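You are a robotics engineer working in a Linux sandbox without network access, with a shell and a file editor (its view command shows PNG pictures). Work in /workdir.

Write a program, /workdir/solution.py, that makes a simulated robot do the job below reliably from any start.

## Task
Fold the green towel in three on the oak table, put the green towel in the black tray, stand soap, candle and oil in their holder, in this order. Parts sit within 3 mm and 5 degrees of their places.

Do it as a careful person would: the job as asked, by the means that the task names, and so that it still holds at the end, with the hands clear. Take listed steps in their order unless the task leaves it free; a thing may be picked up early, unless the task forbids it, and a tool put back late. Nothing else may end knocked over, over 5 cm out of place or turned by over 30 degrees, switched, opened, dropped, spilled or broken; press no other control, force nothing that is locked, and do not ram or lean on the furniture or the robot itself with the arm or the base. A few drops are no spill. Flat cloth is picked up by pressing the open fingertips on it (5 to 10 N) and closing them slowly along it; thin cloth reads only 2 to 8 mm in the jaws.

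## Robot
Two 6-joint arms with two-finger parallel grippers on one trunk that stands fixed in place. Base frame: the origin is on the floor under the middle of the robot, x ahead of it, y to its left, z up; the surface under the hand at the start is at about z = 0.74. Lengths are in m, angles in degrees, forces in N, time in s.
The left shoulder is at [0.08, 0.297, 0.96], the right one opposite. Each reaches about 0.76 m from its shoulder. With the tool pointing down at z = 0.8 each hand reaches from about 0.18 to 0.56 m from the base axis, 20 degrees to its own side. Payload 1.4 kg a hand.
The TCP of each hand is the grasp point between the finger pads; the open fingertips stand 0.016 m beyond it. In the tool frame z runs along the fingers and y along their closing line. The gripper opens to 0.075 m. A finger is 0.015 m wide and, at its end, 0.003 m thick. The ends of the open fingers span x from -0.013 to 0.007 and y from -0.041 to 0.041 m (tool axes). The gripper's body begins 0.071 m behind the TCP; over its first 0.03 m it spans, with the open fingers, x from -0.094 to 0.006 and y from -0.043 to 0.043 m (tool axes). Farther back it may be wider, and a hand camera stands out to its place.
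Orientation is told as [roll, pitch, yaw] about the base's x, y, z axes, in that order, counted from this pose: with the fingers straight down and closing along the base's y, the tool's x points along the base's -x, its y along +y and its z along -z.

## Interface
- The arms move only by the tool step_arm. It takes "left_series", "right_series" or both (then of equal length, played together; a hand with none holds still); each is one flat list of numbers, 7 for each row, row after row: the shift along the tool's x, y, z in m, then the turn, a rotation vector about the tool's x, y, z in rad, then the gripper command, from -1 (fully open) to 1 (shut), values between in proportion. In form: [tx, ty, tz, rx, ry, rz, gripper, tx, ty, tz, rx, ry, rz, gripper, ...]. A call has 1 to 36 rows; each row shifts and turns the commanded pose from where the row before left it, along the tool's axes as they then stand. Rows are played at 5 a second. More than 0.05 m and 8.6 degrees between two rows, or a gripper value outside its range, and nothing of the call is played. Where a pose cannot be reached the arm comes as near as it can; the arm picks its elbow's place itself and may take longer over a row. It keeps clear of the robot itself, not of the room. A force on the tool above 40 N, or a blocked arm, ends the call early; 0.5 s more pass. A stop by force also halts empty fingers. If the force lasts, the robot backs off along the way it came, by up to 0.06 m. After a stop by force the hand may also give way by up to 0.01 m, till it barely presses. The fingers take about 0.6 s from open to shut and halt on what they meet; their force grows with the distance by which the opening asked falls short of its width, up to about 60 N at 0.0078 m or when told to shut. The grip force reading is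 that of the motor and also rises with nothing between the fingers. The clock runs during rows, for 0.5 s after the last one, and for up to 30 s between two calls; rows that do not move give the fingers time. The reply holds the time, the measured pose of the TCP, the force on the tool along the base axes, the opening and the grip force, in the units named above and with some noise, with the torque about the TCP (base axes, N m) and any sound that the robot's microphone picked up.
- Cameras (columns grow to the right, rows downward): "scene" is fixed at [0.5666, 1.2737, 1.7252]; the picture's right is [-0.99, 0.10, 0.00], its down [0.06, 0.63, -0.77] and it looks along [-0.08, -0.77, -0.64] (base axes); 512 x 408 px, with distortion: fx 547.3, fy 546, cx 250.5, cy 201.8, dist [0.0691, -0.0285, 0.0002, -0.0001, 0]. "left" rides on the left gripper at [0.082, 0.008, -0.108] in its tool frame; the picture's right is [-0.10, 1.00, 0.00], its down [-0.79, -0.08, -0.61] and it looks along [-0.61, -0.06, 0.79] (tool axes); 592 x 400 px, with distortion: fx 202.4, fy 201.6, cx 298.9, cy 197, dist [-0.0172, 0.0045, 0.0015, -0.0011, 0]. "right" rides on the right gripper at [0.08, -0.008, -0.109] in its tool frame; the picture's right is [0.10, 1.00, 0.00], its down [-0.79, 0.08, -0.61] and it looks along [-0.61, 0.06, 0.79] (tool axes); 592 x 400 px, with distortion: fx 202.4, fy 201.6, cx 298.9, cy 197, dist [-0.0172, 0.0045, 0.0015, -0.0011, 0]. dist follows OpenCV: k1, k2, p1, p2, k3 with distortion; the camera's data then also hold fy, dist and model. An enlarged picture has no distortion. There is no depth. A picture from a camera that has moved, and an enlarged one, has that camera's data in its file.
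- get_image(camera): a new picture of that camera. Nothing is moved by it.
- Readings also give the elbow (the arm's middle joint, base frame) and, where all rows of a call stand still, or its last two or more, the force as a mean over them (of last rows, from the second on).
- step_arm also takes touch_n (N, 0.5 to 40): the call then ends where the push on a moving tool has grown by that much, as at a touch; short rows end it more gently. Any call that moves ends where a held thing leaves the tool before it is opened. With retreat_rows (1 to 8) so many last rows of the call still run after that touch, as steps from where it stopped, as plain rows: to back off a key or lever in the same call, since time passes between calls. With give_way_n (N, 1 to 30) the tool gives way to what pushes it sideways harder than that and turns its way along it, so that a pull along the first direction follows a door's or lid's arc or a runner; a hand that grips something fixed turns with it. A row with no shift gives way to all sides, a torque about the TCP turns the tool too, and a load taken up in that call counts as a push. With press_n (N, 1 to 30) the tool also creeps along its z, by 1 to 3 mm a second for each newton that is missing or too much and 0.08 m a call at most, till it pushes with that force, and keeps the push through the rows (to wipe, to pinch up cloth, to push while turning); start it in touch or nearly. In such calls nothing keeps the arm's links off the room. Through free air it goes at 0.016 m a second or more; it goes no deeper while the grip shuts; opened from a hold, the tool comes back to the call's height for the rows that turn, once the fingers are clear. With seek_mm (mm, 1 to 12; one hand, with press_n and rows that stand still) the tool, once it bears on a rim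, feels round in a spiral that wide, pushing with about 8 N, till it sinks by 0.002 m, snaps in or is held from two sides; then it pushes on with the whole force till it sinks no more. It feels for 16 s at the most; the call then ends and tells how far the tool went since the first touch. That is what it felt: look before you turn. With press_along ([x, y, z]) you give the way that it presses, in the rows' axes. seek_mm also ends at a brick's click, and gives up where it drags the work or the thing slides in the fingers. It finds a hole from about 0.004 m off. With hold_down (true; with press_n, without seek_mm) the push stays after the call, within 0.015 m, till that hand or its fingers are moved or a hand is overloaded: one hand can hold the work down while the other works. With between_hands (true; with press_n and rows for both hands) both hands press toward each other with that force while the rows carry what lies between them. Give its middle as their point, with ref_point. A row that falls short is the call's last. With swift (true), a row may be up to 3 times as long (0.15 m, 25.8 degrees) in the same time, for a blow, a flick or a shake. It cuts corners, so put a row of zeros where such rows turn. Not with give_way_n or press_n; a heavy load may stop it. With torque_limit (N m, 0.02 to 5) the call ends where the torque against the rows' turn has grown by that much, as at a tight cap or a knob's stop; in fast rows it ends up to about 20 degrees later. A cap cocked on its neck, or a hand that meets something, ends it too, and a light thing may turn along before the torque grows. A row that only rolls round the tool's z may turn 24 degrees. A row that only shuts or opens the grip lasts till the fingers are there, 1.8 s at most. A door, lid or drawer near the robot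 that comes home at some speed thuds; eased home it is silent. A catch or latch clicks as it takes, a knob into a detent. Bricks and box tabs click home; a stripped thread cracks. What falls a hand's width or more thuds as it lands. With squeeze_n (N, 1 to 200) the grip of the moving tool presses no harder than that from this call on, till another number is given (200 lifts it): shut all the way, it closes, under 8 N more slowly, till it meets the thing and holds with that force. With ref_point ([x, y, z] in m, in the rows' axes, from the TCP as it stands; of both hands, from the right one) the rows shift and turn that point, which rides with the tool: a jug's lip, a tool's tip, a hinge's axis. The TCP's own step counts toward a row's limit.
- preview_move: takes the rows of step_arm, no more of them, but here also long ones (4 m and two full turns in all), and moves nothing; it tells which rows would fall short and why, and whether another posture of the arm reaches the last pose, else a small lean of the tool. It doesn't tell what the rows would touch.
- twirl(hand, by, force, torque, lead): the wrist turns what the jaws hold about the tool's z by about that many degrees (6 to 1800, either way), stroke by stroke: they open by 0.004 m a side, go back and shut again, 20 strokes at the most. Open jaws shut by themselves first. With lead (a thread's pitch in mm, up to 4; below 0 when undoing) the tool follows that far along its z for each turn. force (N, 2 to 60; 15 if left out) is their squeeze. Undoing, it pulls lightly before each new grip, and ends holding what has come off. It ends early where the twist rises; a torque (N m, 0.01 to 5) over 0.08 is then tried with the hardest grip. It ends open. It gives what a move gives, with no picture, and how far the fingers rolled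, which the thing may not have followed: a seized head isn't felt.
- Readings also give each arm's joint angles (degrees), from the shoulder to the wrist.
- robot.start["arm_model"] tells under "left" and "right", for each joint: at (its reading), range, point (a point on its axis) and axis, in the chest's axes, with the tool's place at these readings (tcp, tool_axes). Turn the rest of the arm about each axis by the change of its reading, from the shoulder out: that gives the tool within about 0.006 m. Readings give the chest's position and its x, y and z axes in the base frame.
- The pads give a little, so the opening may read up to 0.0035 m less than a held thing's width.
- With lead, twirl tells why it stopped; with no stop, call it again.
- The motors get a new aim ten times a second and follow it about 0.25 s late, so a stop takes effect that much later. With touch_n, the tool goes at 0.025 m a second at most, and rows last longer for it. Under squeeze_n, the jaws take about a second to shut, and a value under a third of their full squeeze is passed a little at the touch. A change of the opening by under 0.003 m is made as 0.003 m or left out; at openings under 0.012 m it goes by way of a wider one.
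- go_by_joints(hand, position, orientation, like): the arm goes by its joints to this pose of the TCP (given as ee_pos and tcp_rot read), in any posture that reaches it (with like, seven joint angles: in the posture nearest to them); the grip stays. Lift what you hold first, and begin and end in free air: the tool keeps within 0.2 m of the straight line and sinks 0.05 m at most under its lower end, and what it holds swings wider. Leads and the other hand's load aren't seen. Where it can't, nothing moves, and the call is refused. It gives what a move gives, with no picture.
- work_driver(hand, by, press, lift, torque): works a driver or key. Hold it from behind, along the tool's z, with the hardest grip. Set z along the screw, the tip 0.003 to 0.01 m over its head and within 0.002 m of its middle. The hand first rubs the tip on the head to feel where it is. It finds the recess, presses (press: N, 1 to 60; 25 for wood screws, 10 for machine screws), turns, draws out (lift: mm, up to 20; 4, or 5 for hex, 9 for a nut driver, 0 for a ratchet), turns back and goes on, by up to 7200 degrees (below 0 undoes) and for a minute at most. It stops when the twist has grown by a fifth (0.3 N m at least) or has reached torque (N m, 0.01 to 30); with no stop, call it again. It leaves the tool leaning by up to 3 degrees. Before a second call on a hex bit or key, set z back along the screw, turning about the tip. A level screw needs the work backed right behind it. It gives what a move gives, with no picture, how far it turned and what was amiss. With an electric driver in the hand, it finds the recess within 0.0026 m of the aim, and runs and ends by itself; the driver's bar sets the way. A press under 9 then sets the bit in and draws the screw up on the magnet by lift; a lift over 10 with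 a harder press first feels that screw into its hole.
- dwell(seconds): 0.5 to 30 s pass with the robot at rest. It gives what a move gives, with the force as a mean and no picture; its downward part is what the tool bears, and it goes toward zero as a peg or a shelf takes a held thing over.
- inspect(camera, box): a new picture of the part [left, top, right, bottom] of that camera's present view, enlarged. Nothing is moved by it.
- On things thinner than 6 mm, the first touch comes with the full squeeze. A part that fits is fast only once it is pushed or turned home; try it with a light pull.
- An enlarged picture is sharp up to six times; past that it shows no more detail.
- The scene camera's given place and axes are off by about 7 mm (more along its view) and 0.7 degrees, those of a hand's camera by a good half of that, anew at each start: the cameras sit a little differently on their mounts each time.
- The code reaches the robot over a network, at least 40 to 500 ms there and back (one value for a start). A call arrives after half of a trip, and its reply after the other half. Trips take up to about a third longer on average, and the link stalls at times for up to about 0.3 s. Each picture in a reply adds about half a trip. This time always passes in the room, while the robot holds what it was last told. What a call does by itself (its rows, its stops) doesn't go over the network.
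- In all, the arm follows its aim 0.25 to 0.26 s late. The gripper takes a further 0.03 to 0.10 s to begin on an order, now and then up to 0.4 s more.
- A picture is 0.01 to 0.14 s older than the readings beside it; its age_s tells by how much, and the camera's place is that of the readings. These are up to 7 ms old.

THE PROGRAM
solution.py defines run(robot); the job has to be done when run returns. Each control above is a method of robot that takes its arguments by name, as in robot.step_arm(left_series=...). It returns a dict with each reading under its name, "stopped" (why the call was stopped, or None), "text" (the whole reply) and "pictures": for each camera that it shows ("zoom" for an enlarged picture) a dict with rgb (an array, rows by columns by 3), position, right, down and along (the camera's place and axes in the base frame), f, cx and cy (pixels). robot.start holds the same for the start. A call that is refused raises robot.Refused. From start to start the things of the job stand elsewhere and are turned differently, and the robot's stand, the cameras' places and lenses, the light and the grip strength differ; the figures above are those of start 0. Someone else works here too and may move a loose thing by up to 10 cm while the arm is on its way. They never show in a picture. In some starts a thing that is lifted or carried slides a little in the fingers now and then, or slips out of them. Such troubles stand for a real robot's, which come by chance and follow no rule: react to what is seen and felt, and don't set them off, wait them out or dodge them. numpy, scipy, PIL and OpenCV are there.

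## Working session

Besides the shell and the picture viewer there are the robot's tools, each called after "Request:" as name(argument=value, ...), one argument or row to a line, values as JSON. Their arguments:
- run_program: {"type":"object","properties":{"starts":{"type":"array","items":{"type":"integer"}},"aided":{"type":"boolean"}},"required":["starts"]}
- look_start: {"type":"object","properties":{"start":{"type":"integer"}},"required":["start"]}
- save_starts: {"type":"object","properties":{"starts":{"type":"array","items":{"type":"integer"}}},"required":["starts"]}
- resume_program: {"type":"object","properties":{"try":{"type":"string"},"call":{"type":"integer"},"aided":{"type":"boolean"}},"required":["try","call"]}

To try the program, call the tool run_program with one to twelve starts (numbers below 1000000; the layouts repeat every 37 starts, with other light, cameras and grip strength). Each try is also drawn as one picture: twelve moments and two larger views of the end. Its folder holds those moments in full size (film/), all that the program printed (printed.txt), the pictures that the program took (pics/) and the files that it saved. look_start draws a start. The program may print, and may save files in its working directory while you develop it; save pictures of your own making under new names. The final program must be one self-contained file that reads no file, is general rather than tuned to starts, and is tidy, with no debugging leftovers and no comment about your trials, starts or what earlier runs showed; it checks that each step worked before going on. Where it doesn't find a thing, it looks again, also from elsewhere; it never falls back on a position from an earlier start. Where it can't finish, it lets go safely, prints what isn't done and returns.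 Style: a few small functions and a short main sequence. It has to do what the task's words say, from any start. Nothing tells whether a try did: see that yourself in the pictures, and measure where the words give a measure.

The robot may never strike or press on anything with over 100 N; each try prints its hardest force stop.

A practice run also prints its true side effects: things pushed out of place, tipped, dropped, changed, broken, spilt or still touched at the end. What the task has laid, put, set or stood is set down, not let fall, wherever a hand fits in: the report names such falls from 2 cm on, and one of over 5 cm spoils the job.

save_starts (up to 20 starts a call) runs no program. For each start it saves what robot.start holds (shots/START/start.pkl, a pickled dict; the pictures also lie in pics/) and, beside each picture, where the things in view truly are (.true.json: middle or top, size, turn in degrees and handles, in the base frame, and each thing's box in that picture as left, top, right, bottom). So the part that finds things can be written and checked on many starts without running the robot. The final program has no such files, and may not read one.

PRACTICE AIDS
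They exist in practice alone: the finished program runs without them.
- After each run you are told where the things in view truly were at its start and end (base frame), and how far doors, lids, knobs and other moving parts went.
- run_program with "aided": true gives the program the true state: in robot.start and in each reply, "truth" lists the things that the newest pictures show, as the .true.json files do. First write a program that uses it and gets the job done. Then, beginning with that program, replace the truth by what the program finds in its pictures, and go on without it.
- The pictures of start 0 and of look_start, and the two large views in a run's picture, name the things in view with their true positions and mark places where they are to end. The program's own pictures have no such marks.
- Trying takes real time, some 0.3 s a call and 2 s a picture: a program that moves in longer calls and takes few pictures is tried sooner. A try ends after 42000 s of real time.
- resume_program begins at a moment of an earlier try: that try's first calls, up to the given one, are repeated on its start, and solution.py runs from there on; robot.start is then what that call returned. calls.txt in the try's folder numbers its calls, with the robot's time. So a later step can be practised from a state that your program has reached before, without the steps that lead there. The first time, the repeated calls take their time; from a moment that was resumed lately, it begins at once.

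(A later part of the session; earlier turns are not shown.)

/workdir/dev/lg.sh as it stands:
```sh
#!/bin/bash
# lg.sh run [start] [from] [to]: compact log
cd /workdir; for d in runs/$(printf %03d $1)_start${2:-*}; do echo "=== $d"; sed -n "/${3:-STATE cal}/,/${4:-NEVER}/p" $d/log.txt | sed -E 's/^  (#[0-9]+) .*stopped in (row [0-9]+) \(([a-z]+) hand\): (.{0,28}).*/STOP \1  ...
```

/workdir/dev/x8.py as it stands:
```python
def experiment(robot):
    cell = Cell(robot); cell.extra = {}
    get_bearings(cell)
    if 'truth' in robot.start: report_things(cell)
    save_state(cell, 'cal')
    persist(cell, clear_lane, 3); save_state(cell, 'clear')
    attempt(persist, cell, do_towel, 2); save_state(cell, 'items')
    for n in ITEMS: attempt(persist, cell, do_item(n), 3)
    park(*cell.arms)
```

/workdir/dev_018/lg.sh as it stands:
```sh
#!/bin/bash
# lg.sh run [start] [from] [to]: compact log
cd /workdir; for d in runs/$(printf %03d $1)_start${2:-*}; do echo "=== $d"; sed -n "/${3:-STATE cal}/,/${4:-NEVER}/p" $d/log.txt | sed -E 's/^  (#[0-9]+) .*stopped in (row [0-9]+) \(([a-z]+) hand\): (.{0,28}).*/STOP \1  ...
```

View /workdir/tmp/a.png

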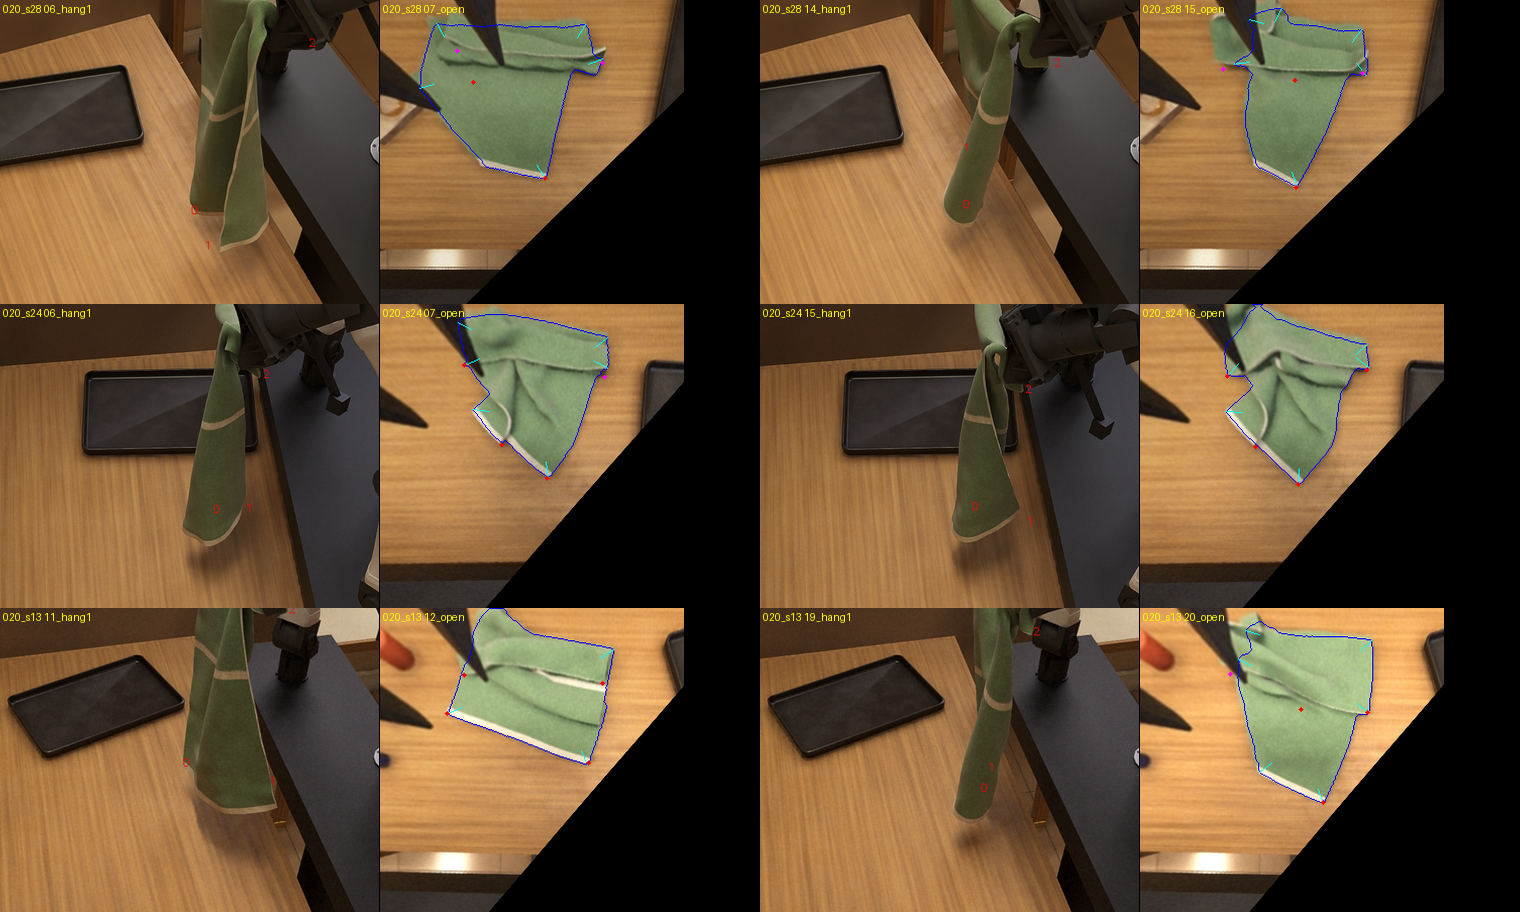

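```bash
cd /workdir && X='^pick|^load|^holder' dev/lg.sh 20 '*' 'STATE items' | sed -E "s/\['(step)'[^]]*'([a-z_]+)' '([a-z_]+)'\]/[\2 \3]/g; s/a move was stopped[^[]*//g; s/\(\[/[/g; s/\]\)/]/g" | cut -c1-1900; sed -n '92,101p' runs/020_start0/log.txt | cut -c1-170; sed -n '110,119p' runs/020_start23/log.txt | cut -c1-170; sed -n '80,85p' runs/020_start19/calls.txt | cut -c1-300; ls runs/020_start19 | grep -v dbg | tr '\n' ' '
```

```text
=== runs/020_start0
PLAN soap left tilt 25 .018 2.15;tap [-.1 -.3 18.6] [-.5 -. -2.2];SEATED .93 .8 ('soap' [1. .] (.016) (-1.0));PLAN candle left tilt 30 .046 2.91;tap [-.1 1.3 19.6] [-.5 -.3 -2.3];SEATED .82 .6 ('candle' [.5 .4] (.0155) (18.0));PLAN oil left tilt 15 .033 1.35;tap [.5 -.3 19.2] [-1. -.9 -.6];SEATED .66 .9 ('oil' [-.9 -.3] (.016) (88.0));
=== runs/020_start12
PLAN soap left tilt 0 .06 1.99;tap [.9 .5 19.8] [.6 .9 1.5];SEATED .98 1.7 ('soap' [-1.2 .7] (.016) (.0));PLAN candle left tilt 10 .046 1.79;tap [-.3 .1 19.3] [.1 -.6 1.];SEATED .56 .7 ('candle' [-.5 .9] (.0155) (73.0));PLAN oil left tilt 0 .033 1.07;tap [-.1 .3 19.2] [-.4 -.7 .9];SEATED .87 .5 ('oil' [-.8 1.] (.016) (-43.0));
=== runs/020_start13
PLAN soap left tilt 0 .018 .96;tap [.4 .2 18.9] [. -.1 1.1];SEATED 1.0 2.9 ('soap' [1. -.5] (.016) (.0));PLAN candle left tilt 10 .046 1.81;tap [-.5 -.1 18.1] [-.6 .2 .2];SEATED .65 .6 ('candle' [. -.3] (.0155) (75.0));PLAN oil left tilt 0 .033 1.05;tap [-.4 -. 18.8] [-1. -.3 1.2];SEATED .89 1.8 ('oil' [.3 -.5] (.016) (86.0));
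=== runs/020_start19
PLAN soap left tilt 0 .018 .87;tap [-1.3 -.2 18.1] [-1.3 .1 2.7];SEATED 1.0 1.8 ('soap' [1. .8] (.016) (.0));PLAN candle left tilt 5 .046 1.78;tap [-.8 .3 19.1] [-. -.6 -.3];SEATED .5 1.3 ('candle' [.7 .9] (.0155) (-4.0));FAILED the candle does not stand in its seat ['step' 'stand_in_holder'];examine candle [(.47) (.47) (.49) (.57)] 1.0 [4.2 2.6 -15.5 -.];examine oil [(.36) (.36) (.39) (.84)] 1.0 [1.6 -1.2 . -.];PLAN candle left tilt 20 .046 3.34;FAILED the candle is not where it was [stand_in_holder pick];examine candle [(.45) (.48) (.51) (.59)] 1.0 [4.8 -.7 -15.5 -.];examine oil [(.36) (.39) (.39) (.89)] 1.0 [1.7 -1.6 . .];PLAN candle left tilt 45 .046 5.24;FAILED the candle is not where it was [stand_in_holder pick];FAILED persist it failed too often ['persist'];PLAN oil left tilt 0 .033 1.12;FAILED the left hand did not get where it was sent [bring move];FAILED the candle is not to be seen [survey find];examine candle [(.67) (.69) (.7) (.72)] .0 [11. 5.2 . -.];examine oil [(.56) (.56) (.57) (.62)] 1.0 [15.1 .4 26. -.];PLAN oil left tilt 0 .033 1.12;FAILED the oil is not where it was [stand_in_holder pick];FAILED persist it failed too often ['persist'];
=== runs/020_start23
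PLAN soap right tilt 20 .018 1.59;tap [-.2 .3 18.7] [-.7 -.1 -.2];SEATED 1.0 1.4 ('soap' [.2 -.3] (.016) (.0));PLAN candle right tilt 5 .046 1.72;tap [-1.4 -1.3 17.5] [-.7 -1.3 .];SEATED .62 1.6 ('candle' [.2 .3] (.0155) (-56.0));PLAN oil right tilt 20 .033 2.03;tap [.1 1. 18.7] [-.7 -.9 .3];SEATED .72 .5 ('oil' [.1 .3] (.016) (61.0));
=== runs/020_start24
PLAN soap left tilt 0 .018 .89;tap [-.2 .6 19.] [-.6 .1 2.4];SEATED 1.0 2.4 ('soap' [.7 -.1] (.016) (.0));PLAN candle left tilt 0 .046 1.76;FAILED the candle is not where it was [stand_in_holder pick];examine candle [(.35) (.37) (.38) (1.1)] 1.0 [.3 .5 .5 .];examine oil [(.41) (.41) (.5) (.94)] 1.0 [.3 -.2 . -.];PLAN candle left tilt 0 .046 1.76;STOP #235 row 6 left the held thing left the tool;FAILED ['step' 'stand_in_holder' 'bring' 'mo;examine candle [(.38) (.38) (.4) (1.1)] 1.0 [-.1 1.1 .5 .];examine oil [(.38) (.43) (.44) (.97)] 1.0 [.6 -.4 . .];PLAN candle left tilt 0 .046 1.77;tap [-. .3 19.3] [-.6 .6 -.6];SEATED .73 1.2 ('candle' [.4 -.3] (.0155) (.0));PLAN oil left tilt 5 .033 1.79;tap [-.4 .1 18.8] [.3 .1 .6];SEATED .81 2.0 ('oil' [.5 -.6] (.016) (4.0));
=== runs/020_start28
PLAN soap left tilt 0 .018 .92;tap [.1 -.2 18.6] [.2 -.1 .6];SEATED 1.0 1.4 ('soap' [.2 -.] (.016) (.0));PLAN candle left tilt 0 .046 1.75;tap [-.1 -. 18.9] [.6 .1 1.3];SEATED .74 .6 ('candle' [-.1 -.7] (.0155) (-18.0));PLAN oil left tilt 0 .033 1.05;tap [-.2 -.1 18.4] [.7 .6 .5];SEATED .9 .8 ('oil' [-1.1 -.9] (.016) (-62.0));
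=== runs/020_start4
PLAN soap left tilt 30 .018 2.2;tap [. -.3 19.3] [2.8 -1.2 2.6];SEATED .96 4.9 ('soap' [4.2 .5] (.021) (.0));PLAN candle left tilt 45 .046 4.48;FAILED the candle is not where it was [stand_in_holder pick];examine candle [(.35) (.36) (.46) (1.1)] 1.0 [-1. .5 .5 -.];examine oil [(.28) (.29) (.31) (1.02)] 1.0 [.7 .4 . .];PLAN candle left tilt 45 .046 4.45;tap [1.5 -.1 20.7] [3.1 -3.1 5.4];SEATED .73 2.2 ('candle' [.9 .5] (.0155) (87.0));PLAN oil left tilt 25 .033 2.68;tap [.1 -.1 18.5] [3.3 -2.5 -5.6];SEATED .64 4.0 ('oil' [.8 .3] (.016) (58.0));
  #139 t=253/454 R4 [0.456 0.069 0.776] w46.4 F[-4 -4  1]   
  #140 t=262/494 R16 [0.46  0.076 0.764] w6.7 F[ 1 -2  9] {'press_n': 7, 'press_along': [-0.13823440028130757, -0.005636858620762836, 0.9903834996625079]}  
  #141 t=264/501 R5 [0.458 0.073 0.775] w4.6 F[-3 -2  1]   
PINCH r 0 4.6 tilt 8 twist -45
AB l:c2@44 r:c3@18
  #143 t=269/520 L23 [0.269 0.131 1.24 ] w3.2 F[ 2 -7 -6] R23 [ 0.271 -0.051  1.278] w3.2 F[-1  6 -1]   
  #144 t=272/526 L4 [0.272 0.143 1.244] w75.1 F[ 0  0 -3]   
  #145 t=276/534 L19 [0.019 0.529 1.031] w75.1 F[ 1 -2 -2]   
  #146 t=280/544 R17 [ 0.388 -0.066  0.795] w3.0 F[-4 -4  4]   
  #147 t=283/551 L4 [0.019 0.529 1.031] w75.1 F[0 0 1] R4 [ 0.388 -0.067  0.795] w74.8 F[2 2 0]   
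  #162 t=365/665 R4 [ 0.358 -0.285  0.769] w51.1 F[0 0 1]   
  #163 t=376/698 R16 [ 0.359 -0.286  0.76 ] w6.7 F[-2  0 10] {'press_n': 7, 'press_along': [0.14141412249417176, -0.000975531022425744, 0.9899500463651829]}  
  #164 t=378/704 R5 [ 0.362 -0.285  0.779] w3.7 F[ 1  1 -2]   
PINCH r 1 3.7 tilt 8 twist 0
AB l:c2@34 r:c3@18
  #166 t=383/721 L22 [ 0.26  -0.202  1.258] w3.2 F[  1 -11   1] R22 [ 0.263 -0.397  1.246] w3.7 F[-1  8 -1]   
  #169 t=390/738 L24 [ 0.503 -0.217  0.836] w3.5 F[ -5 -13  -1] R24 [ 0.501 -0.434  0.817] w3.7 F[ 8 17  1]   
  #170 t=392/742 R4 [ 0.506 -0.495  0.823] w75.0 F[0 1 0]   
  #171 t=396/755 R20 [ 0.02  -0.542  1.032] w75.0 F[-1 -2  1]   
  #172 t=398/758 L14 [ 0.487 -0.209  0.838] w3.2 F[-3  3  2]   
80 141.3 s step_arm
81 148.8 s step_arm
82 148.8 s get_image
83 150.8 s step_arm
84 152.2 s step_arm
85 153.6 s step_arm
calls.txt film film.png log.txt pics printed.txt solution.py state_cal.57.pkl state_cal.pkl state_clear.61.pkl state_clear.pkl state_items.88.pkl state_items.pkl views.pkl 
```

```bash
cd /workdir && ls dev runs | head -150 && wc -l dev/p*.py dev/dbg.py dev/x8.py
```

```text
dev:
base.py
build.sh
calib_data.py
calib_fit.py
dbg.py
e1.py
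exp.py
lay.py
lg.sh
msheet.py
off.py
p0_core.py
p1_arm.py
p2_things.py
p3_calib.py
p4_cell.py
p5_towel.py
p6_lane.py
p7_fold.py
p8_items.py
p9_main.py
sheet.py
show.py
stats.py
stats2.py
t1.py
t10.py
t11.py
t12.py
t13.py
t14.py
t15.py
t16.py
t17.py
t18.py
t19.py
t2.py
t20.py
t3.py
t4.py
t5.py
t6.py
t7.py
t8.py
t9.py
x1.py
x2.py
x3.py
x4.py
x5.py
x6.py
x7.py
x8.py

runs:
002_start1
004_start0
005_start0
006_start0
007_start0
008_start0
009_start0
010_start0
010_start15
010_start19
010_start26
011_start0
011_start20
011_start31
011_start7
012_start0
012_start14
012_start2
012_start20
012_start24
012_start29
012_start31
012_start8
013_start12
013_start19
013_start24
013_start26
014_start12
014_start16
014_start19
014_start24
014_start26
014_start3
015_start12
015_start16
015_start19
015_start24
015_start26
015_start3
016_start12
016_start16
016_start19
016_start24
016_start26
016_start3
017_start12
017_start16
017_start19
017_start24
017_start26
017_start28
018_start12
018_start16
018_start19
018_start24
018_start26
018_start28
019_start24
020_start0
020_start12
020_start13
020_start19
020_start23
020_start24
020_start28
020_start4
  274 dev/p0_core.py
  252 dev/p1_arm.py
  183 dev/p2_things.py
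  128 dev/p3_calib.py
  120 dev/p4_cell.py
  251 dev/p5_towel.py
   35 dev/p6_lane.py
  178 dev/p7_fold.py
  240 dev/p8_items.py
   41 dev/p9_main.py
  128 dev/dbg.py
    9 dev/x8.py
 1839 total
```

```bash
cd /workdir && cat dev/p0_core.py dev/p1_arm.py
```

```text
"""Fold the towel in three, lay it in the tray, then stand soap, candle and oil in their holder."""
from collections import namedtuple
from functools import cached_property, lru_cache
from itertools import chain, product

import cv2
import numpy as np
from scipy import ndimage, optimize
from scipy.spatial import ConvexHull, distance
from scipy.spatial.transform import Rotation

TABLE = 0.74
TABLE_SIZE = (0.69, 1.18)
TRAY_SIZE = (0.359, 0.229)
TRAY_FLOOR, TRAY_RIM = TABLE + 0.005, TABLE + 0.022
UP = np.array([0.0, 0.0, 1.0])
DOWN = np.diag([-1.0, 1.0, -1.0])
rad = np.radians


class Failed(Exception):
    """A step did not work."""


# ---------------------------------------------------------------- geometry

def norm(v):
    return float(np.linalg.norm(v))


def unit(v):
    return np.asarray(v, float) / max(norm(v), 1e-12)


def heading(angle):
    return np.array([np.cos(angle), np.sin(angle), 0.0])


def azimuth(v):
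    return float(np.arctan2(v[1], v[0]))


def wrap(angle, period=2 * np.pi):
    return (angle + period / 2) % period - period / 2


def at(point, z):
    return np.array([point[0], point[1], z], float)


def turn(vector):
    return cv2.Rodrigues(np.array(vector, float))[0]


def turn_between(a, b):
    return Rotation.from_matrix(a[:3, :3].T @ b[:3, :3]).as_rotvec()


def pose(p, R=np.eye(3)):
    T = np.eye(4)
    T[:3, :3], T[:3, 3] = R, p
    return T


def motion(x):
    """The pose given by a shift and a rotation vector."""
    return pose(x[:3], turn(x[3:6]))


def upright(p, yaw):
    return pose(p, turn(yaw * UP))


def inverse(T):
    return pose(-T[:3, :3].T @ T[:3, 3], T[:3, :3].T)


def shifted(T, by):
    return pose(T[:3, 3] + by, T[:3, :3])


def blend(a, b, share):
    return pose(a[:3, 3] + share * (b[:3, 3] - a[:3, 3]), a[:3, :3] @ turn(share * turn_between(a, b)))


def apply(T, points):
    return np.asarray(points, float) @ T[:3, :3].T + T[:3, 3]


def tool(yaw, tilt=0.0, toward=None):
    """Tool axes: fingers down, turned by yaw, then leaning by tilt so that they point toward an azimuth."""
    toward = yaw if toward is None else toward
    return turn(tilt * heading(toward - np.pi / 2)) @ turn(yaw * UP) @ DOWN


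def outside(T, size, points):
    """Signed distance in the plane from a rectangle to points; below zero inside it."""
    d = np.abs(apply(inverse(T), points)[..., :2]) - np.array(size[:2]) / 2
    return np.linalg.norm(np.maximum(d, 0), axis=-1) + np.minimum(d.max(-1), 0)


def ring(radius, z, centre=(0, 0), count=32):
    a = np.linspace(0, 2 * np.pi, count, endpoint=False)
    return np.column_stack([centre[0] + radius * np.cos(a), centre[1] + radius * np.sin(a), np.full(count, z)])


def rectangle(size, z=0.0, centre=(0, 0)):
    return np.array([[centre[0] + a * size[0] / 2, centre[1] + b * size[1] / 2, z]
                     for a, b in ((1, 1), (-1, 1), (-1, -1), (1, -1))])


def along_loop(loop, step):
    """Points spread along a closed polygon, and its direction at each."""
    points, ways = [], []
    for a, b in zip(loop, np.roll(loop, -1, 0)):
        count = max(1, round(norm(b - a) / step))
        points += [a + (b - a) * (i + 0.5) / count for i in range(count)]
        ways += [unit(b - a)] * count
    return np.array(points), np.array(ways)


# ---------------------------------------------------------------- kinematics

UPPER_ARM, FOREARM, WRIST_DROP = 0.264, 0.25224, 0.074
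WRIST = np.array([-0.044, 0.0, -0.1663])
FOREARM_KINK = rad(13.76)


def joints_for(shoulder, T, offsets=0.0):
    """Joint angles for a tool pose, and the degrees left to the nearest limit (below zero: out of reach)."""
    w = apply(T, WRIST) - shoulder
    swing = azimuth(w)
    M = turn(-swing * UP) @ T[:3, :3]
    pitch = np.arctan2(-M[0, 2], -M[2, 2])
    r = np.hypot(w[0], w[1]) - 0.02 + WRIST_DROP * np.sin(pitch)
    h = w[2] + WRIST_DROP * np.cos(pitch)
    c = (r * r + h * h - UPPER_ARM ** 2 - FOREARM ** 2) / (2 * UPPER_ARM * FOREARM)
    bend = np.arccos(np.clip(c, -1, 1))
    lift = np.arctan2(r, h) - np.arctan2(FOREARM * np.sin(bend), UPPER_ARM + FOREARM * np.cos(bend))
    q = np.array([swing, lift, bend, wrap(np.pi + pitch - lift - bend - FOREARM_KINK),
                  np.arcsin(np.clip(M[1, 2], -1, 1)), np.arctan2(-M[1, 0], M[1, 1])])
    degrees = np.degrees(q - offsets)
    slack = min((degrees - [-140, -60, 12, -88, -88, -118]).min(), ([140, 118, 146, 88, 88, 118] - degrees).min())
    return q, slack - 100 * max(abs(c) - 1, 0)


def pose_for(shoulder, q):
    pitch = q[1] + q[2] + q[3] + FOREARM_KINK - np.pi
    r = 0.02 + UPPER_ARM * np.sin(q[1]) + FOREARM * np.sin(q[1] + q[2]) - WRIST_DROP * np.sin(pitch)
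    h = UPPER_ARM * np.cos(q[1]) + FOREARM * np.cos(q[1] + q[2]) - WRIST_DROP * np.cos(pitch)
    R = turn(q[0] * UP) @ turn([0, pitch, 0]) @ turn([q[4], 0, 0]) @ turn(q[5] * UP) @ DOWN
    return pose(shoulder + r * heading(q[0]) + h * UP - R @ WRIST, R)


# ---------------------------------------------------------------- pictures

WOOD = np.array([1.0, 0.72, 0.42])


def pose_of_picture(picture):
    axes = np.column_stack([picture[key] for key in ("right", "down", "along")])
    return pose(picture["position"], Rotation.from_matrix(axes).as_matrix())


class View:
    """A picture with its camera model and the colour classes of its pixels."""

    def __init__(self, picture, gains=1.0):
        self.rgb = (picture["rgb"] * (np.ones(3) * gains / 255)).astype(np.float32)
        self.size = np.array(self.rgb.shape[1::-1])
        self.stated = self.T = pose_of_picture(picture)
        self.f = np.array([picture["f"], picture.get("fy", picture["f"])], float)
        self.c = np.array([picture["cx"], picture["cy"]], float)
        self.dist = np.array(picture.get("dist", np.zeros(5)), float)
        self.hidden = np.zeros(self.rgb.shape[:2], bool)

    def pixels(self, points, T=None):
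        local = apply(inverse(self.T if T is None else T), points)
        x, y = np.moveaxis(local[..., :2] / np.maximum(local[..., 2:], 1e-3), -1, 0)
        k1, k2, p1, p2, k3 = self.dist
        r2 = np.minimum(x * x + y * y, 4.0)
        gain = 1 + r2 * (k1 + r2 * (k2 + r2 * k3))
        near = r2 < 4.0
        u = x * gain + near * (2 * p1 * x * y + p2 * (r2 + 2 * x * x))
        v = y * gain + near * (2 * p2 * x * y + p1 * (r2 + 2 * y * y))
        return np.stack([u, v], -1) * self.f + self.c

    def rays(self, pixels):
        plain = (np.asarray(pixels, float) - self.c) / self.f
        flat = cv2.undistortPoints(plain.reshape(-1, 1, 2), np.eye(3), self.dist).reshape(plain.shape)
        return np.concatenate([flat, np.ones_like(flat[..., :1])], -1) @ self.T[:3, :3].T

    def on_plane(self, pixels, z=TABLE):
        rays = self.rays(pixels)
        return self.T[:3, 3] + rays * (z - self.T[2, 3]) / np.minimum(rays[..., 2:], -1e-3)

    def shows(self, pixels, border=0):
        return np.all((pixels >= border) & (pixels <= self.size - 1 - border), axis=-1)

    def scale(self, point):
        """Pixels per metre at a point."""
        return self.f[0] / max(apply(inverse(self.T), point)[2], 0.02)

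    def cover(self, points, border=0):
        """The pixels covered by the convex hull of some points, with a border so many pixels wide."""
        image = np.zeros(self.size[::-1], np.uint8)
        loop = cv2.convexHull(np.clip(self.pixels(points), -1e4, 1e4).round().astype(np.int32))
        cv2.fillConvexPoly(image, loop, 1)
        cv2.polylines(image, [loop], True, 1, int(np.clip(2 * border, 1, 250)))
        return image > 0

    @cached_property
    def smooth(self):
        return cv2.split(cv2.GaussianBlur(self.rgb, (0, 0), 0.7))

    @cached_property
    def hsv(self):
        return cv2.split(cv2.cvtColor(cv2.merge(self.smooth), cv2.COLOR_RGB2HSV))

    def mask(self, colour):
        h, s, v = self.hsv
        return {"wood": lambda: (h > 26) & (h < 40) & (s > 0.49) & (s < 0.75) & (v > 0.3),
                "stone": lambda: (h > 15) & (h < 55) & (s < 0.44) & (v > 0.45),
                "black": lambda: (v < 0.2) | ((s < 0.4) & (v < 0.62) & ((h < 50) | (s < 0.15))),
                "towel": lambda: (h > 38) & (h < 170) & (np.log(cv2.merge(self.smooth) + 0.02) @ [-0.62, 1, -0.38] > 0.06),
                "hem": lambda: (h > 20) & (h < 70) & (s > 0.1) & (s < 0.46) & (v > 0.3),
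                "soap": lambda: (h > 265) & (h < 358) & (s > 0.12) & (s < 0.55) & (v > 0.2),
                "candle": lambda: ((h < 21) | (h > 355)) & (s > 0.58) & (v > 0.25),
                "oil": lambda: (h > 205) & (h < 262) & (s > 0.35) & (v > 0.12)}[colour]()

    def contrast(self, name):
        """An image in which the named thing is brighter than what lies round it; the own hand is left out."""
        r, g, b = self.smooth
        image = {"table": lambda: r - b, "tray": lambda: b - r, "holder": lambda: b,
                 "soap": lambda: np.clip(3 * (b - g) / (r + g + b + 0.1), -0.15, 0.12),
                 "candle": lambda: np.clip((r - 1.5 * g) / (r + g + 0.1), -0.03, 0.2),
                 "oil": lambda: np.clip((b - 0.42 * r) / (r + b + 0.04), -1, 0.4)}[name]()
        return np.where(self.hidden, np.nan, image)


def sample(image, pixels):
    """Values of an image at pixels, zero outside of it."""
    pixels = np.clip(pixels, -1e4, 1e4).astype(np.float32)
    grid = pixels if pixels.ndim == 3 else pixels[None]
    values = cv2.remap(np.asarray(image, np.float32), grid, None, cv2.INTER_LINEAR)
    return values if pixels.ndim == 3 else values[0]


def plan_grid(T, half, step):
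    """A square grid of points in the x-y plane of a pose; columns run along its x."""
    line = np.arange(-round(half / step), round(half / step) + 1) * step
    x, y = np.meshgrid(line, line)
    return apply(T, np.stack([x, y, 0 * x], -1))


def white_balance(picture):
    """Gains that give the oak its usual colour in this camera."""
    view = View(picture)
    colours = sample(view.rgb, view.pixels(plan_grid(pose([0.53, -0.1, TABLE]), 0.25, 0.005))).reshape(-1, 3)
    oak = colours[(colours[:, 0] > 1.5 * colours[:, 2]) & (colours[:, 0] > 1.15 * colours[:, 1]) & (colours[:, 0] > 0.3)]
    return WOOD / np.median(oak / oak[:, :1], axis=0) if len(oak) > 50 else np.ones(3)


def blobs(mask, least):
    """Pixel lists of a mask's connected parts, the largest first."""
    count, labels, stats, _ = cv2.connectedComponentsWithStats(mask.astype(np.uint8))
    order = sorted(range(1, count), key=lambda i: -stats[i, cv2.CC_STAT_AREA])
    return [np.argwhere(labels == i)[:, ::-1].astype(float) for i in order if stats[i, cv2.CC_STAT_AREA] >= least]


def hull_middle(pixels):
    """Centre and area of the convex hull of some pixels."""
    m = cv2.moments(cv2.convexHull((pixels - pixels[0]).astype(np.float32)))
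    return pixels[0] + np.array([m["m10"], m["m01"]]) / max(m["m00"], 1e-9), m["m00"]


# ---------------------------------------------------------------- cameras and arms

TIP, WIDEST = 0.016, 0.075
CAMERA_PLACE = np.array([0.081, 0.0, -0.109])
BODY = np.array([0.165, 0.42, 1.05])
ELBOW_ROOM = 0.012
USUAL_SAG = rad([0.3, 0.25, 0.6, 0.3])


class Camera:
    """Takes pictures and gives them their calibrated pose."""

    def __init__(self, robot, name, leeway):
        self.robot, self.name = robot, name
        self.leeway, self.errors = leeway, np.zeros(len(leeway))
        self.first = pose_of_picture(robot.start["pictures"][name])
        self.gains = white_balance(robot.start["pictures"][name])

    def look(self):
        return self.view_of(self.robot.get_image(camera=self.name)["pictures"][self.name])

    def zoom(self, view, points):
        """An enlarged picture of the part of the present view that holds some points."""
        pixels = np.clip(view.pixels(points), 0, view.size - 1)
        half = (view.size - 1) / 2 * np.clip((np.ptp(pixels, axis=0) / view.size).max(), 1 / 6, 1)
        middle = np.clip((pixels.min(0) + pixels.max(0)) / 2, half, view.size - 1 - half)
        reply = self.robot.inspect(camera=self.name, box=[int(v) for v in np.r_[middle - half, middle + half]])
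        return self.view_of(reply["pictures"]["zoom"], view)

    def view_of(self, picture, whole=None):
        view = View(picture, self.gains)
        view.source, view.lens = self, (whole or view).stated
        view.T = self.camera_pose(view)
        return view


class SceneCamera(Camera):
    def __init__(self, robot):
        super().__init__(robot, "scene", np.r_[0.007, 0.007, 0.012, rad([0.7, 0.7, 0.7, 1.5])])

    def camera_pose(self, view):
        return upright(0, self.errors[6]) @ self.first @ motion(self.errors) @ inverse(self.first) @ view.stated


def gravity_loads(q):
    """How hard gravity turns the four joints that carry the hand, each on a scale of about one."""
    pitch = q[1] + q[2] + q[3] + FOREARM_KINK - np.pi
    hand = -0.8 * np.sin(pitch) - 0.1 * np.cos(pitch)
    fore = np.sin(q[1] + q[2]) + 0.35 * hand
    return np.array([np.sin(q[1]) + 0.6 * fore, fore, hand, -np.sin(q[4]) * np.cos(pitch)])


def hand_parts(width):
    """The two fingers and the body of the gripper, as corners of convex shapes in the tool frame."""
    finger = np.array([[x, width / 2 + y, z] for z, xs, thick in (
        (TIP, (-0.011, 0.005), 0.003), (-0.04, (-0.025, 0.011), 0.017), (-0.064, (-0.03, 0.011), 0.021))
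        for x in xs for y in (0, thick)])
    return finger, finger * [1, -1, 1], np.array(list(product((-0.094, 0.01), (-0.043, 0.043), (-0.067, -0.1))))


CAMERA_BODY = np.array(list(product((0.064, 0.1), (-0.024, 0.024), (-0.095, -0.13))))


@lru_cache(None)
def hand_faces(width):
    return [ConvexHull(part).equations for part in hand_parts(width) + (CAMERA_BODY,)]


def clearance(T, width, points):
    """How far a hand with this opening keeps from some points."""
    local = apply(inverse(T), points)
    return min((local @ faces[:, :3].T + faces[:, 3]).max(1).min(initial=1.0) for faces in hand_faces(round(width, 3)))


def lowest_point(T):
    return apply(T, np.vstack(hand_parts(WIDEST) + (CAMERA_BODY,)))[:, 2].min()


class Arm(Camera):
    """An arm with its hand camera. Its errors are those of the joints, their sag, the camera and the shoulder."""

    def __init__(self, robot, name):
        super().__init__(robot, name, np.r_[rad([1.0] * 3 + [2.0] * 3), rad([0.3] * 4), [0.005] * 3, rad([0.4] * 3),
                                            [0.002] * 3, rad([0.4, 0.9, 0.3])])
        self.side = 1 if name == "left" else -1
        self.shoulder = np.array([0.06, 0.3 * self.side, 0.96])
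        self.opening, self.other = WIDEST, None
        self.take(robot.start)
        self.mount = inverse(self.read) @ self.first

    def take(self, reply):
        axes = Rotation.from_euler("xyz", reply[self.name + "_tcp_rot"], degrees=True).as_matrix() @ DOWN
        self.read = pose(reply[self.name + "_ee_pos"], axes)
        self.width = reply[self.name + "_grip_width"]

    def slip(self, q):
        return self.errors[:6] + np.r_[0, (USUAL_SAG + self.errors[6:10]) * gravity_loads(q), 0]

    def stand(self):
        return pose(self.shoulder) @ motion(self.errors[16:]) @ pose(-self.shoulder)

    def to_true(self, read):
        q = joints_for(self.shoulder, read)[0]
        return self.stand() @ pose_for(self.shoulder, q + self.slip(q))

    def to_read(self, T):
        q = joints_for(self.shoulder, inverse(self.stand()) @ T)[0]
        return pose_for(self.shoulder, q - self.slip(q))

    @property
    def T(self):
        return self.to_true(self.read)

    @property
    def tip(self):
        return apply(self.T, TIP * UP)

    def hand_pose(self, view):
        return self.to_true(view.lens @ inverse(self.mount))

    def camera_pose(self, view):
        on_mount = pose(CAMERA_PLACE) @ motion(self.errors[10:16]) @ pose(-CAMERA_PLACE) @ self.mount
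        return self.hand_pose(view) @ on_mount @ inverse(view.lens) @ view.stated

    def view_of(self, picture, whole=None):
        view = super().view_of(picture, whole)
        view.hand = self.hand_pose(view)
        view.hidden = np.any([view.cover(apply(view.hand, part), view.f[0] / 60) for part in hand_parts(self.width)], 0)
        return view

    def slack(self, T):
        return joints_for(self.shoulder, T, self.errors[:6])[1]

    def bearing(self, point):
        return azimuth(point - self.shoulder)

    def balls(self, T):
        """Balls (x, y, z, radius) that enclose the arm in a pose."""
        q = joints_for(self.shoulder, T)[0]
        out = heading(q[0])
        elbow = self.shoulder + (0.02 + UPPER_ARM * np.sin(q[1])) * out + UPPER_ARM * np.cos(q[1]) * UP
        wrist = elbow + FOREARM * (np.sin(q[1] + q[2]) * out + np.cos(q[1] + q[2]) * UP)
        links = np.vstack([np.linspace(self.shoulder, elbow, 5), np.linspace(elbow, wrist, 6)[1:]])
        hand = apply(T, [WRIST, [-0.044, 0, -0.1], [-0.005, 0, -0.045], [0, 0, 0], [0.03, 0, -0.12], CAMERA_PLACE])
        motor = hand[0] + 0.06 * np.cross(unit(hand[0] - wrist), heading(q[0] + np.pi / 2))
        return np.column_stack([np.vstack([links, motor, hand]), [0.045] * 12 + [0.062, 0.042, 0.025, 0.02, 0.02]])

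    def reaches(self, T, slack=8):
        """Whether a pose lies well within the joints' ranges and keeps the hand off the robot's body."""
        if self.slack(T) < slack:
            return False
        hand = self.balls(T)[10:]
        beyond = np.maximum(np.abs(hand[:, :3]) - BODY, 0)
        return bool(np.all(np.linalg.norm(beyond, axis=1) > hand[:, 3]))

    def allows(self, T, slack=8):
        """Whether it reaches a pose clear of the other arm, as that stands now."""
        return self.reaches(T, slack) and gap_between({self: T, self.other: self.other.T}) > ELBOW_ROOM

    def eased(self, T):
        """A pose, or else the nearest one farther out or farther to the arm's own side that it allows."""
        out, aside = heading(self.bearing(T[:3, 3])), np.array([0.0, self.side, 0.0])
        steps = sorted(product(np.arange(0, 0.11, 0.02), repeat=2), key=sum)
        return next((U for U in (shifted(T, a * out + b * aside) for a, b in steps) if self.allows(U, 2)), T)

    def leaning(self, point, yaw=None, least=0, slack=8):
        """The pose with the fingertips at a point, leaning outward no more than it must; None out of reach."""
        toward = self.bearing(point)
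        for tilt in rad(np.arange(least, 125, 2.0)):
            T = pose(point, tool(toward if yaw is None else yaw, tilt, toward)) @ pose(-TIP * UP)
            if self.slack(T) >= slack:
                return T
        return None

    def raised(self, T, height):
        """A pose lifted till the whole hand is above a height, leaning outward where the reach asks for it."""
        axis, least = heading(self.bearing(T[:3, 3]) - np.pi / 2), min(self.slack(T), 6)
        leant = [pose(T[:3, 3], turn(lean * axis) @ T[:3, :3]) for lean in rad(range(0, 60, 3))]
        lifted = (shifted(U, max(height - lowest_point(U), 0) * UP) for U in leant)
        return next((U for U in lifted if self.slack(U) >= least - 0.01), shifted(T, max(height - lowest_point(T), 0) * UP))

    def parked(self):
        return self.leaning(self.shoulder + 0.25 * heading(self.side * rad(100)) + 0.05 * UP, least=16)

    def arc(self, T, start=None, count=12):
        """Poses on the way to a pose on which all joints turn evenly."""
        a, b = (joints_for(self.shoulder, end)[0] for end in (self.T if start is None else start, T))
        return [pose_for(self.shoulder, q) for q in np.linspace(a, b, count + 1)[1:]]


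def gap_between(poses):
    """How far the two arms keep from each other in the given poses."""
    a, b = (arm.balls(T) for arm, T in poses.items())
    return float((np.linalg.norm(a[:, None, :3] - b[:, :3], axis=-1) - a[:, None, 3] - b[:, 3]).min())


# ---------------------------------------------------------------- motion

def play(rows, **options):
    """Play rows of (pose as read, opening) for one arm or both; returns why it stopped early, or None."""
    last = {arm: arm.read for arm in rows}
    for first in range(0, len(next(iter(rows.values()))), 36):
        series = {arm: [] for arm in rows}
        for arm in rows:
            for T, arm.opening in rows[arm][first:first + 36]:
                series[arm] += [*apply(inverse(last[arm]), T[:3, 3]), *turn_between(last[arm], T),
                                np.clip(1 - 2 * arm.opening / WIDEST, -1, 1)]
                last[arm] = T
        reply = arm.robot.step_arm(**{a.name + "_series": [float(v) for v in series[a]] for a in rows}, **options)
        for arm in rows:
            arm.take(reply)
        if reply["stopped"]:
            return reply["stopped"]
    return None


def move(paths, step=0.04, rest=0, **options):
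    """Take one arm, or both in step, through lists of true poses, by rows no longer than step."""
    stations = {arm: [arm.read] + [arm.to_read(T) for T in path] for arm, path in paths.items()}
    lengths = np.max([[max(norm(b[:3, 3] - a[:3, 3]) / step, norm(turn_between(a, b)) / min(0.14, 5 * step), 1e-6)
                       for a, b in zip(poses, poses[1:])] for poses in stations.values()], axis=0)
    marks = np.r_[0, np.cumsum(lengths)]
    places = np.interp(np.linspace(0, marks[-1], int(marks[-1]) + 2)[1:], marks, np.arange(len(marks)))
    legs = [(min(int(place), len(lengths) - 1), place) for place in np.r_[places, [places[-1]] * rest]]
    stopped = play({arm: [(blend(poses[i], poses[i + 1], place - i), arm.opening) for i, place in legs]
                    for arm, poses in stations.items()}, **options)
    if stopped:
        raise Failed("a move was stopped: " + stopped)
    for arm, poses in stations.items():
        if norm(arm.read[:3, 3] - poses[-1][:3, 3]) > 0.03:
            raise Failed(f"the {arm.name} hand did not get where it was sent")


def settle(arm, T, within=0.001):
    """Go straight to a nearby pose, and make up for what the soft joints fall short by."""
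    for _ in range(4):
        move({arm: [T]}, step=0.02, rest=1)
        if norm(arm.T[:3, 3] - T[:3, 3]) < within:
            return


def set_jaws(arms, opening, rows=4, **options):
    return play({arm: [(arm.read, value) for value in np.linspace(min(arm.width, WIDEST), opening, rows + 1)[1:]]
                 for arm in arms}, **options)


def press(arm, force, openings):
    """Let the hand sink straight down till it bears on something with a force, while the jaws take some openings."""
    rows = [(arm.read @ pose([0.0006 * (i % 2 == 0), 0, 0]), value) for i, value in enumerate(openings)]
    return play({arm: rows}, press_n=force, press_along=[float(v) for v in -arm.T[2, :3]])
```

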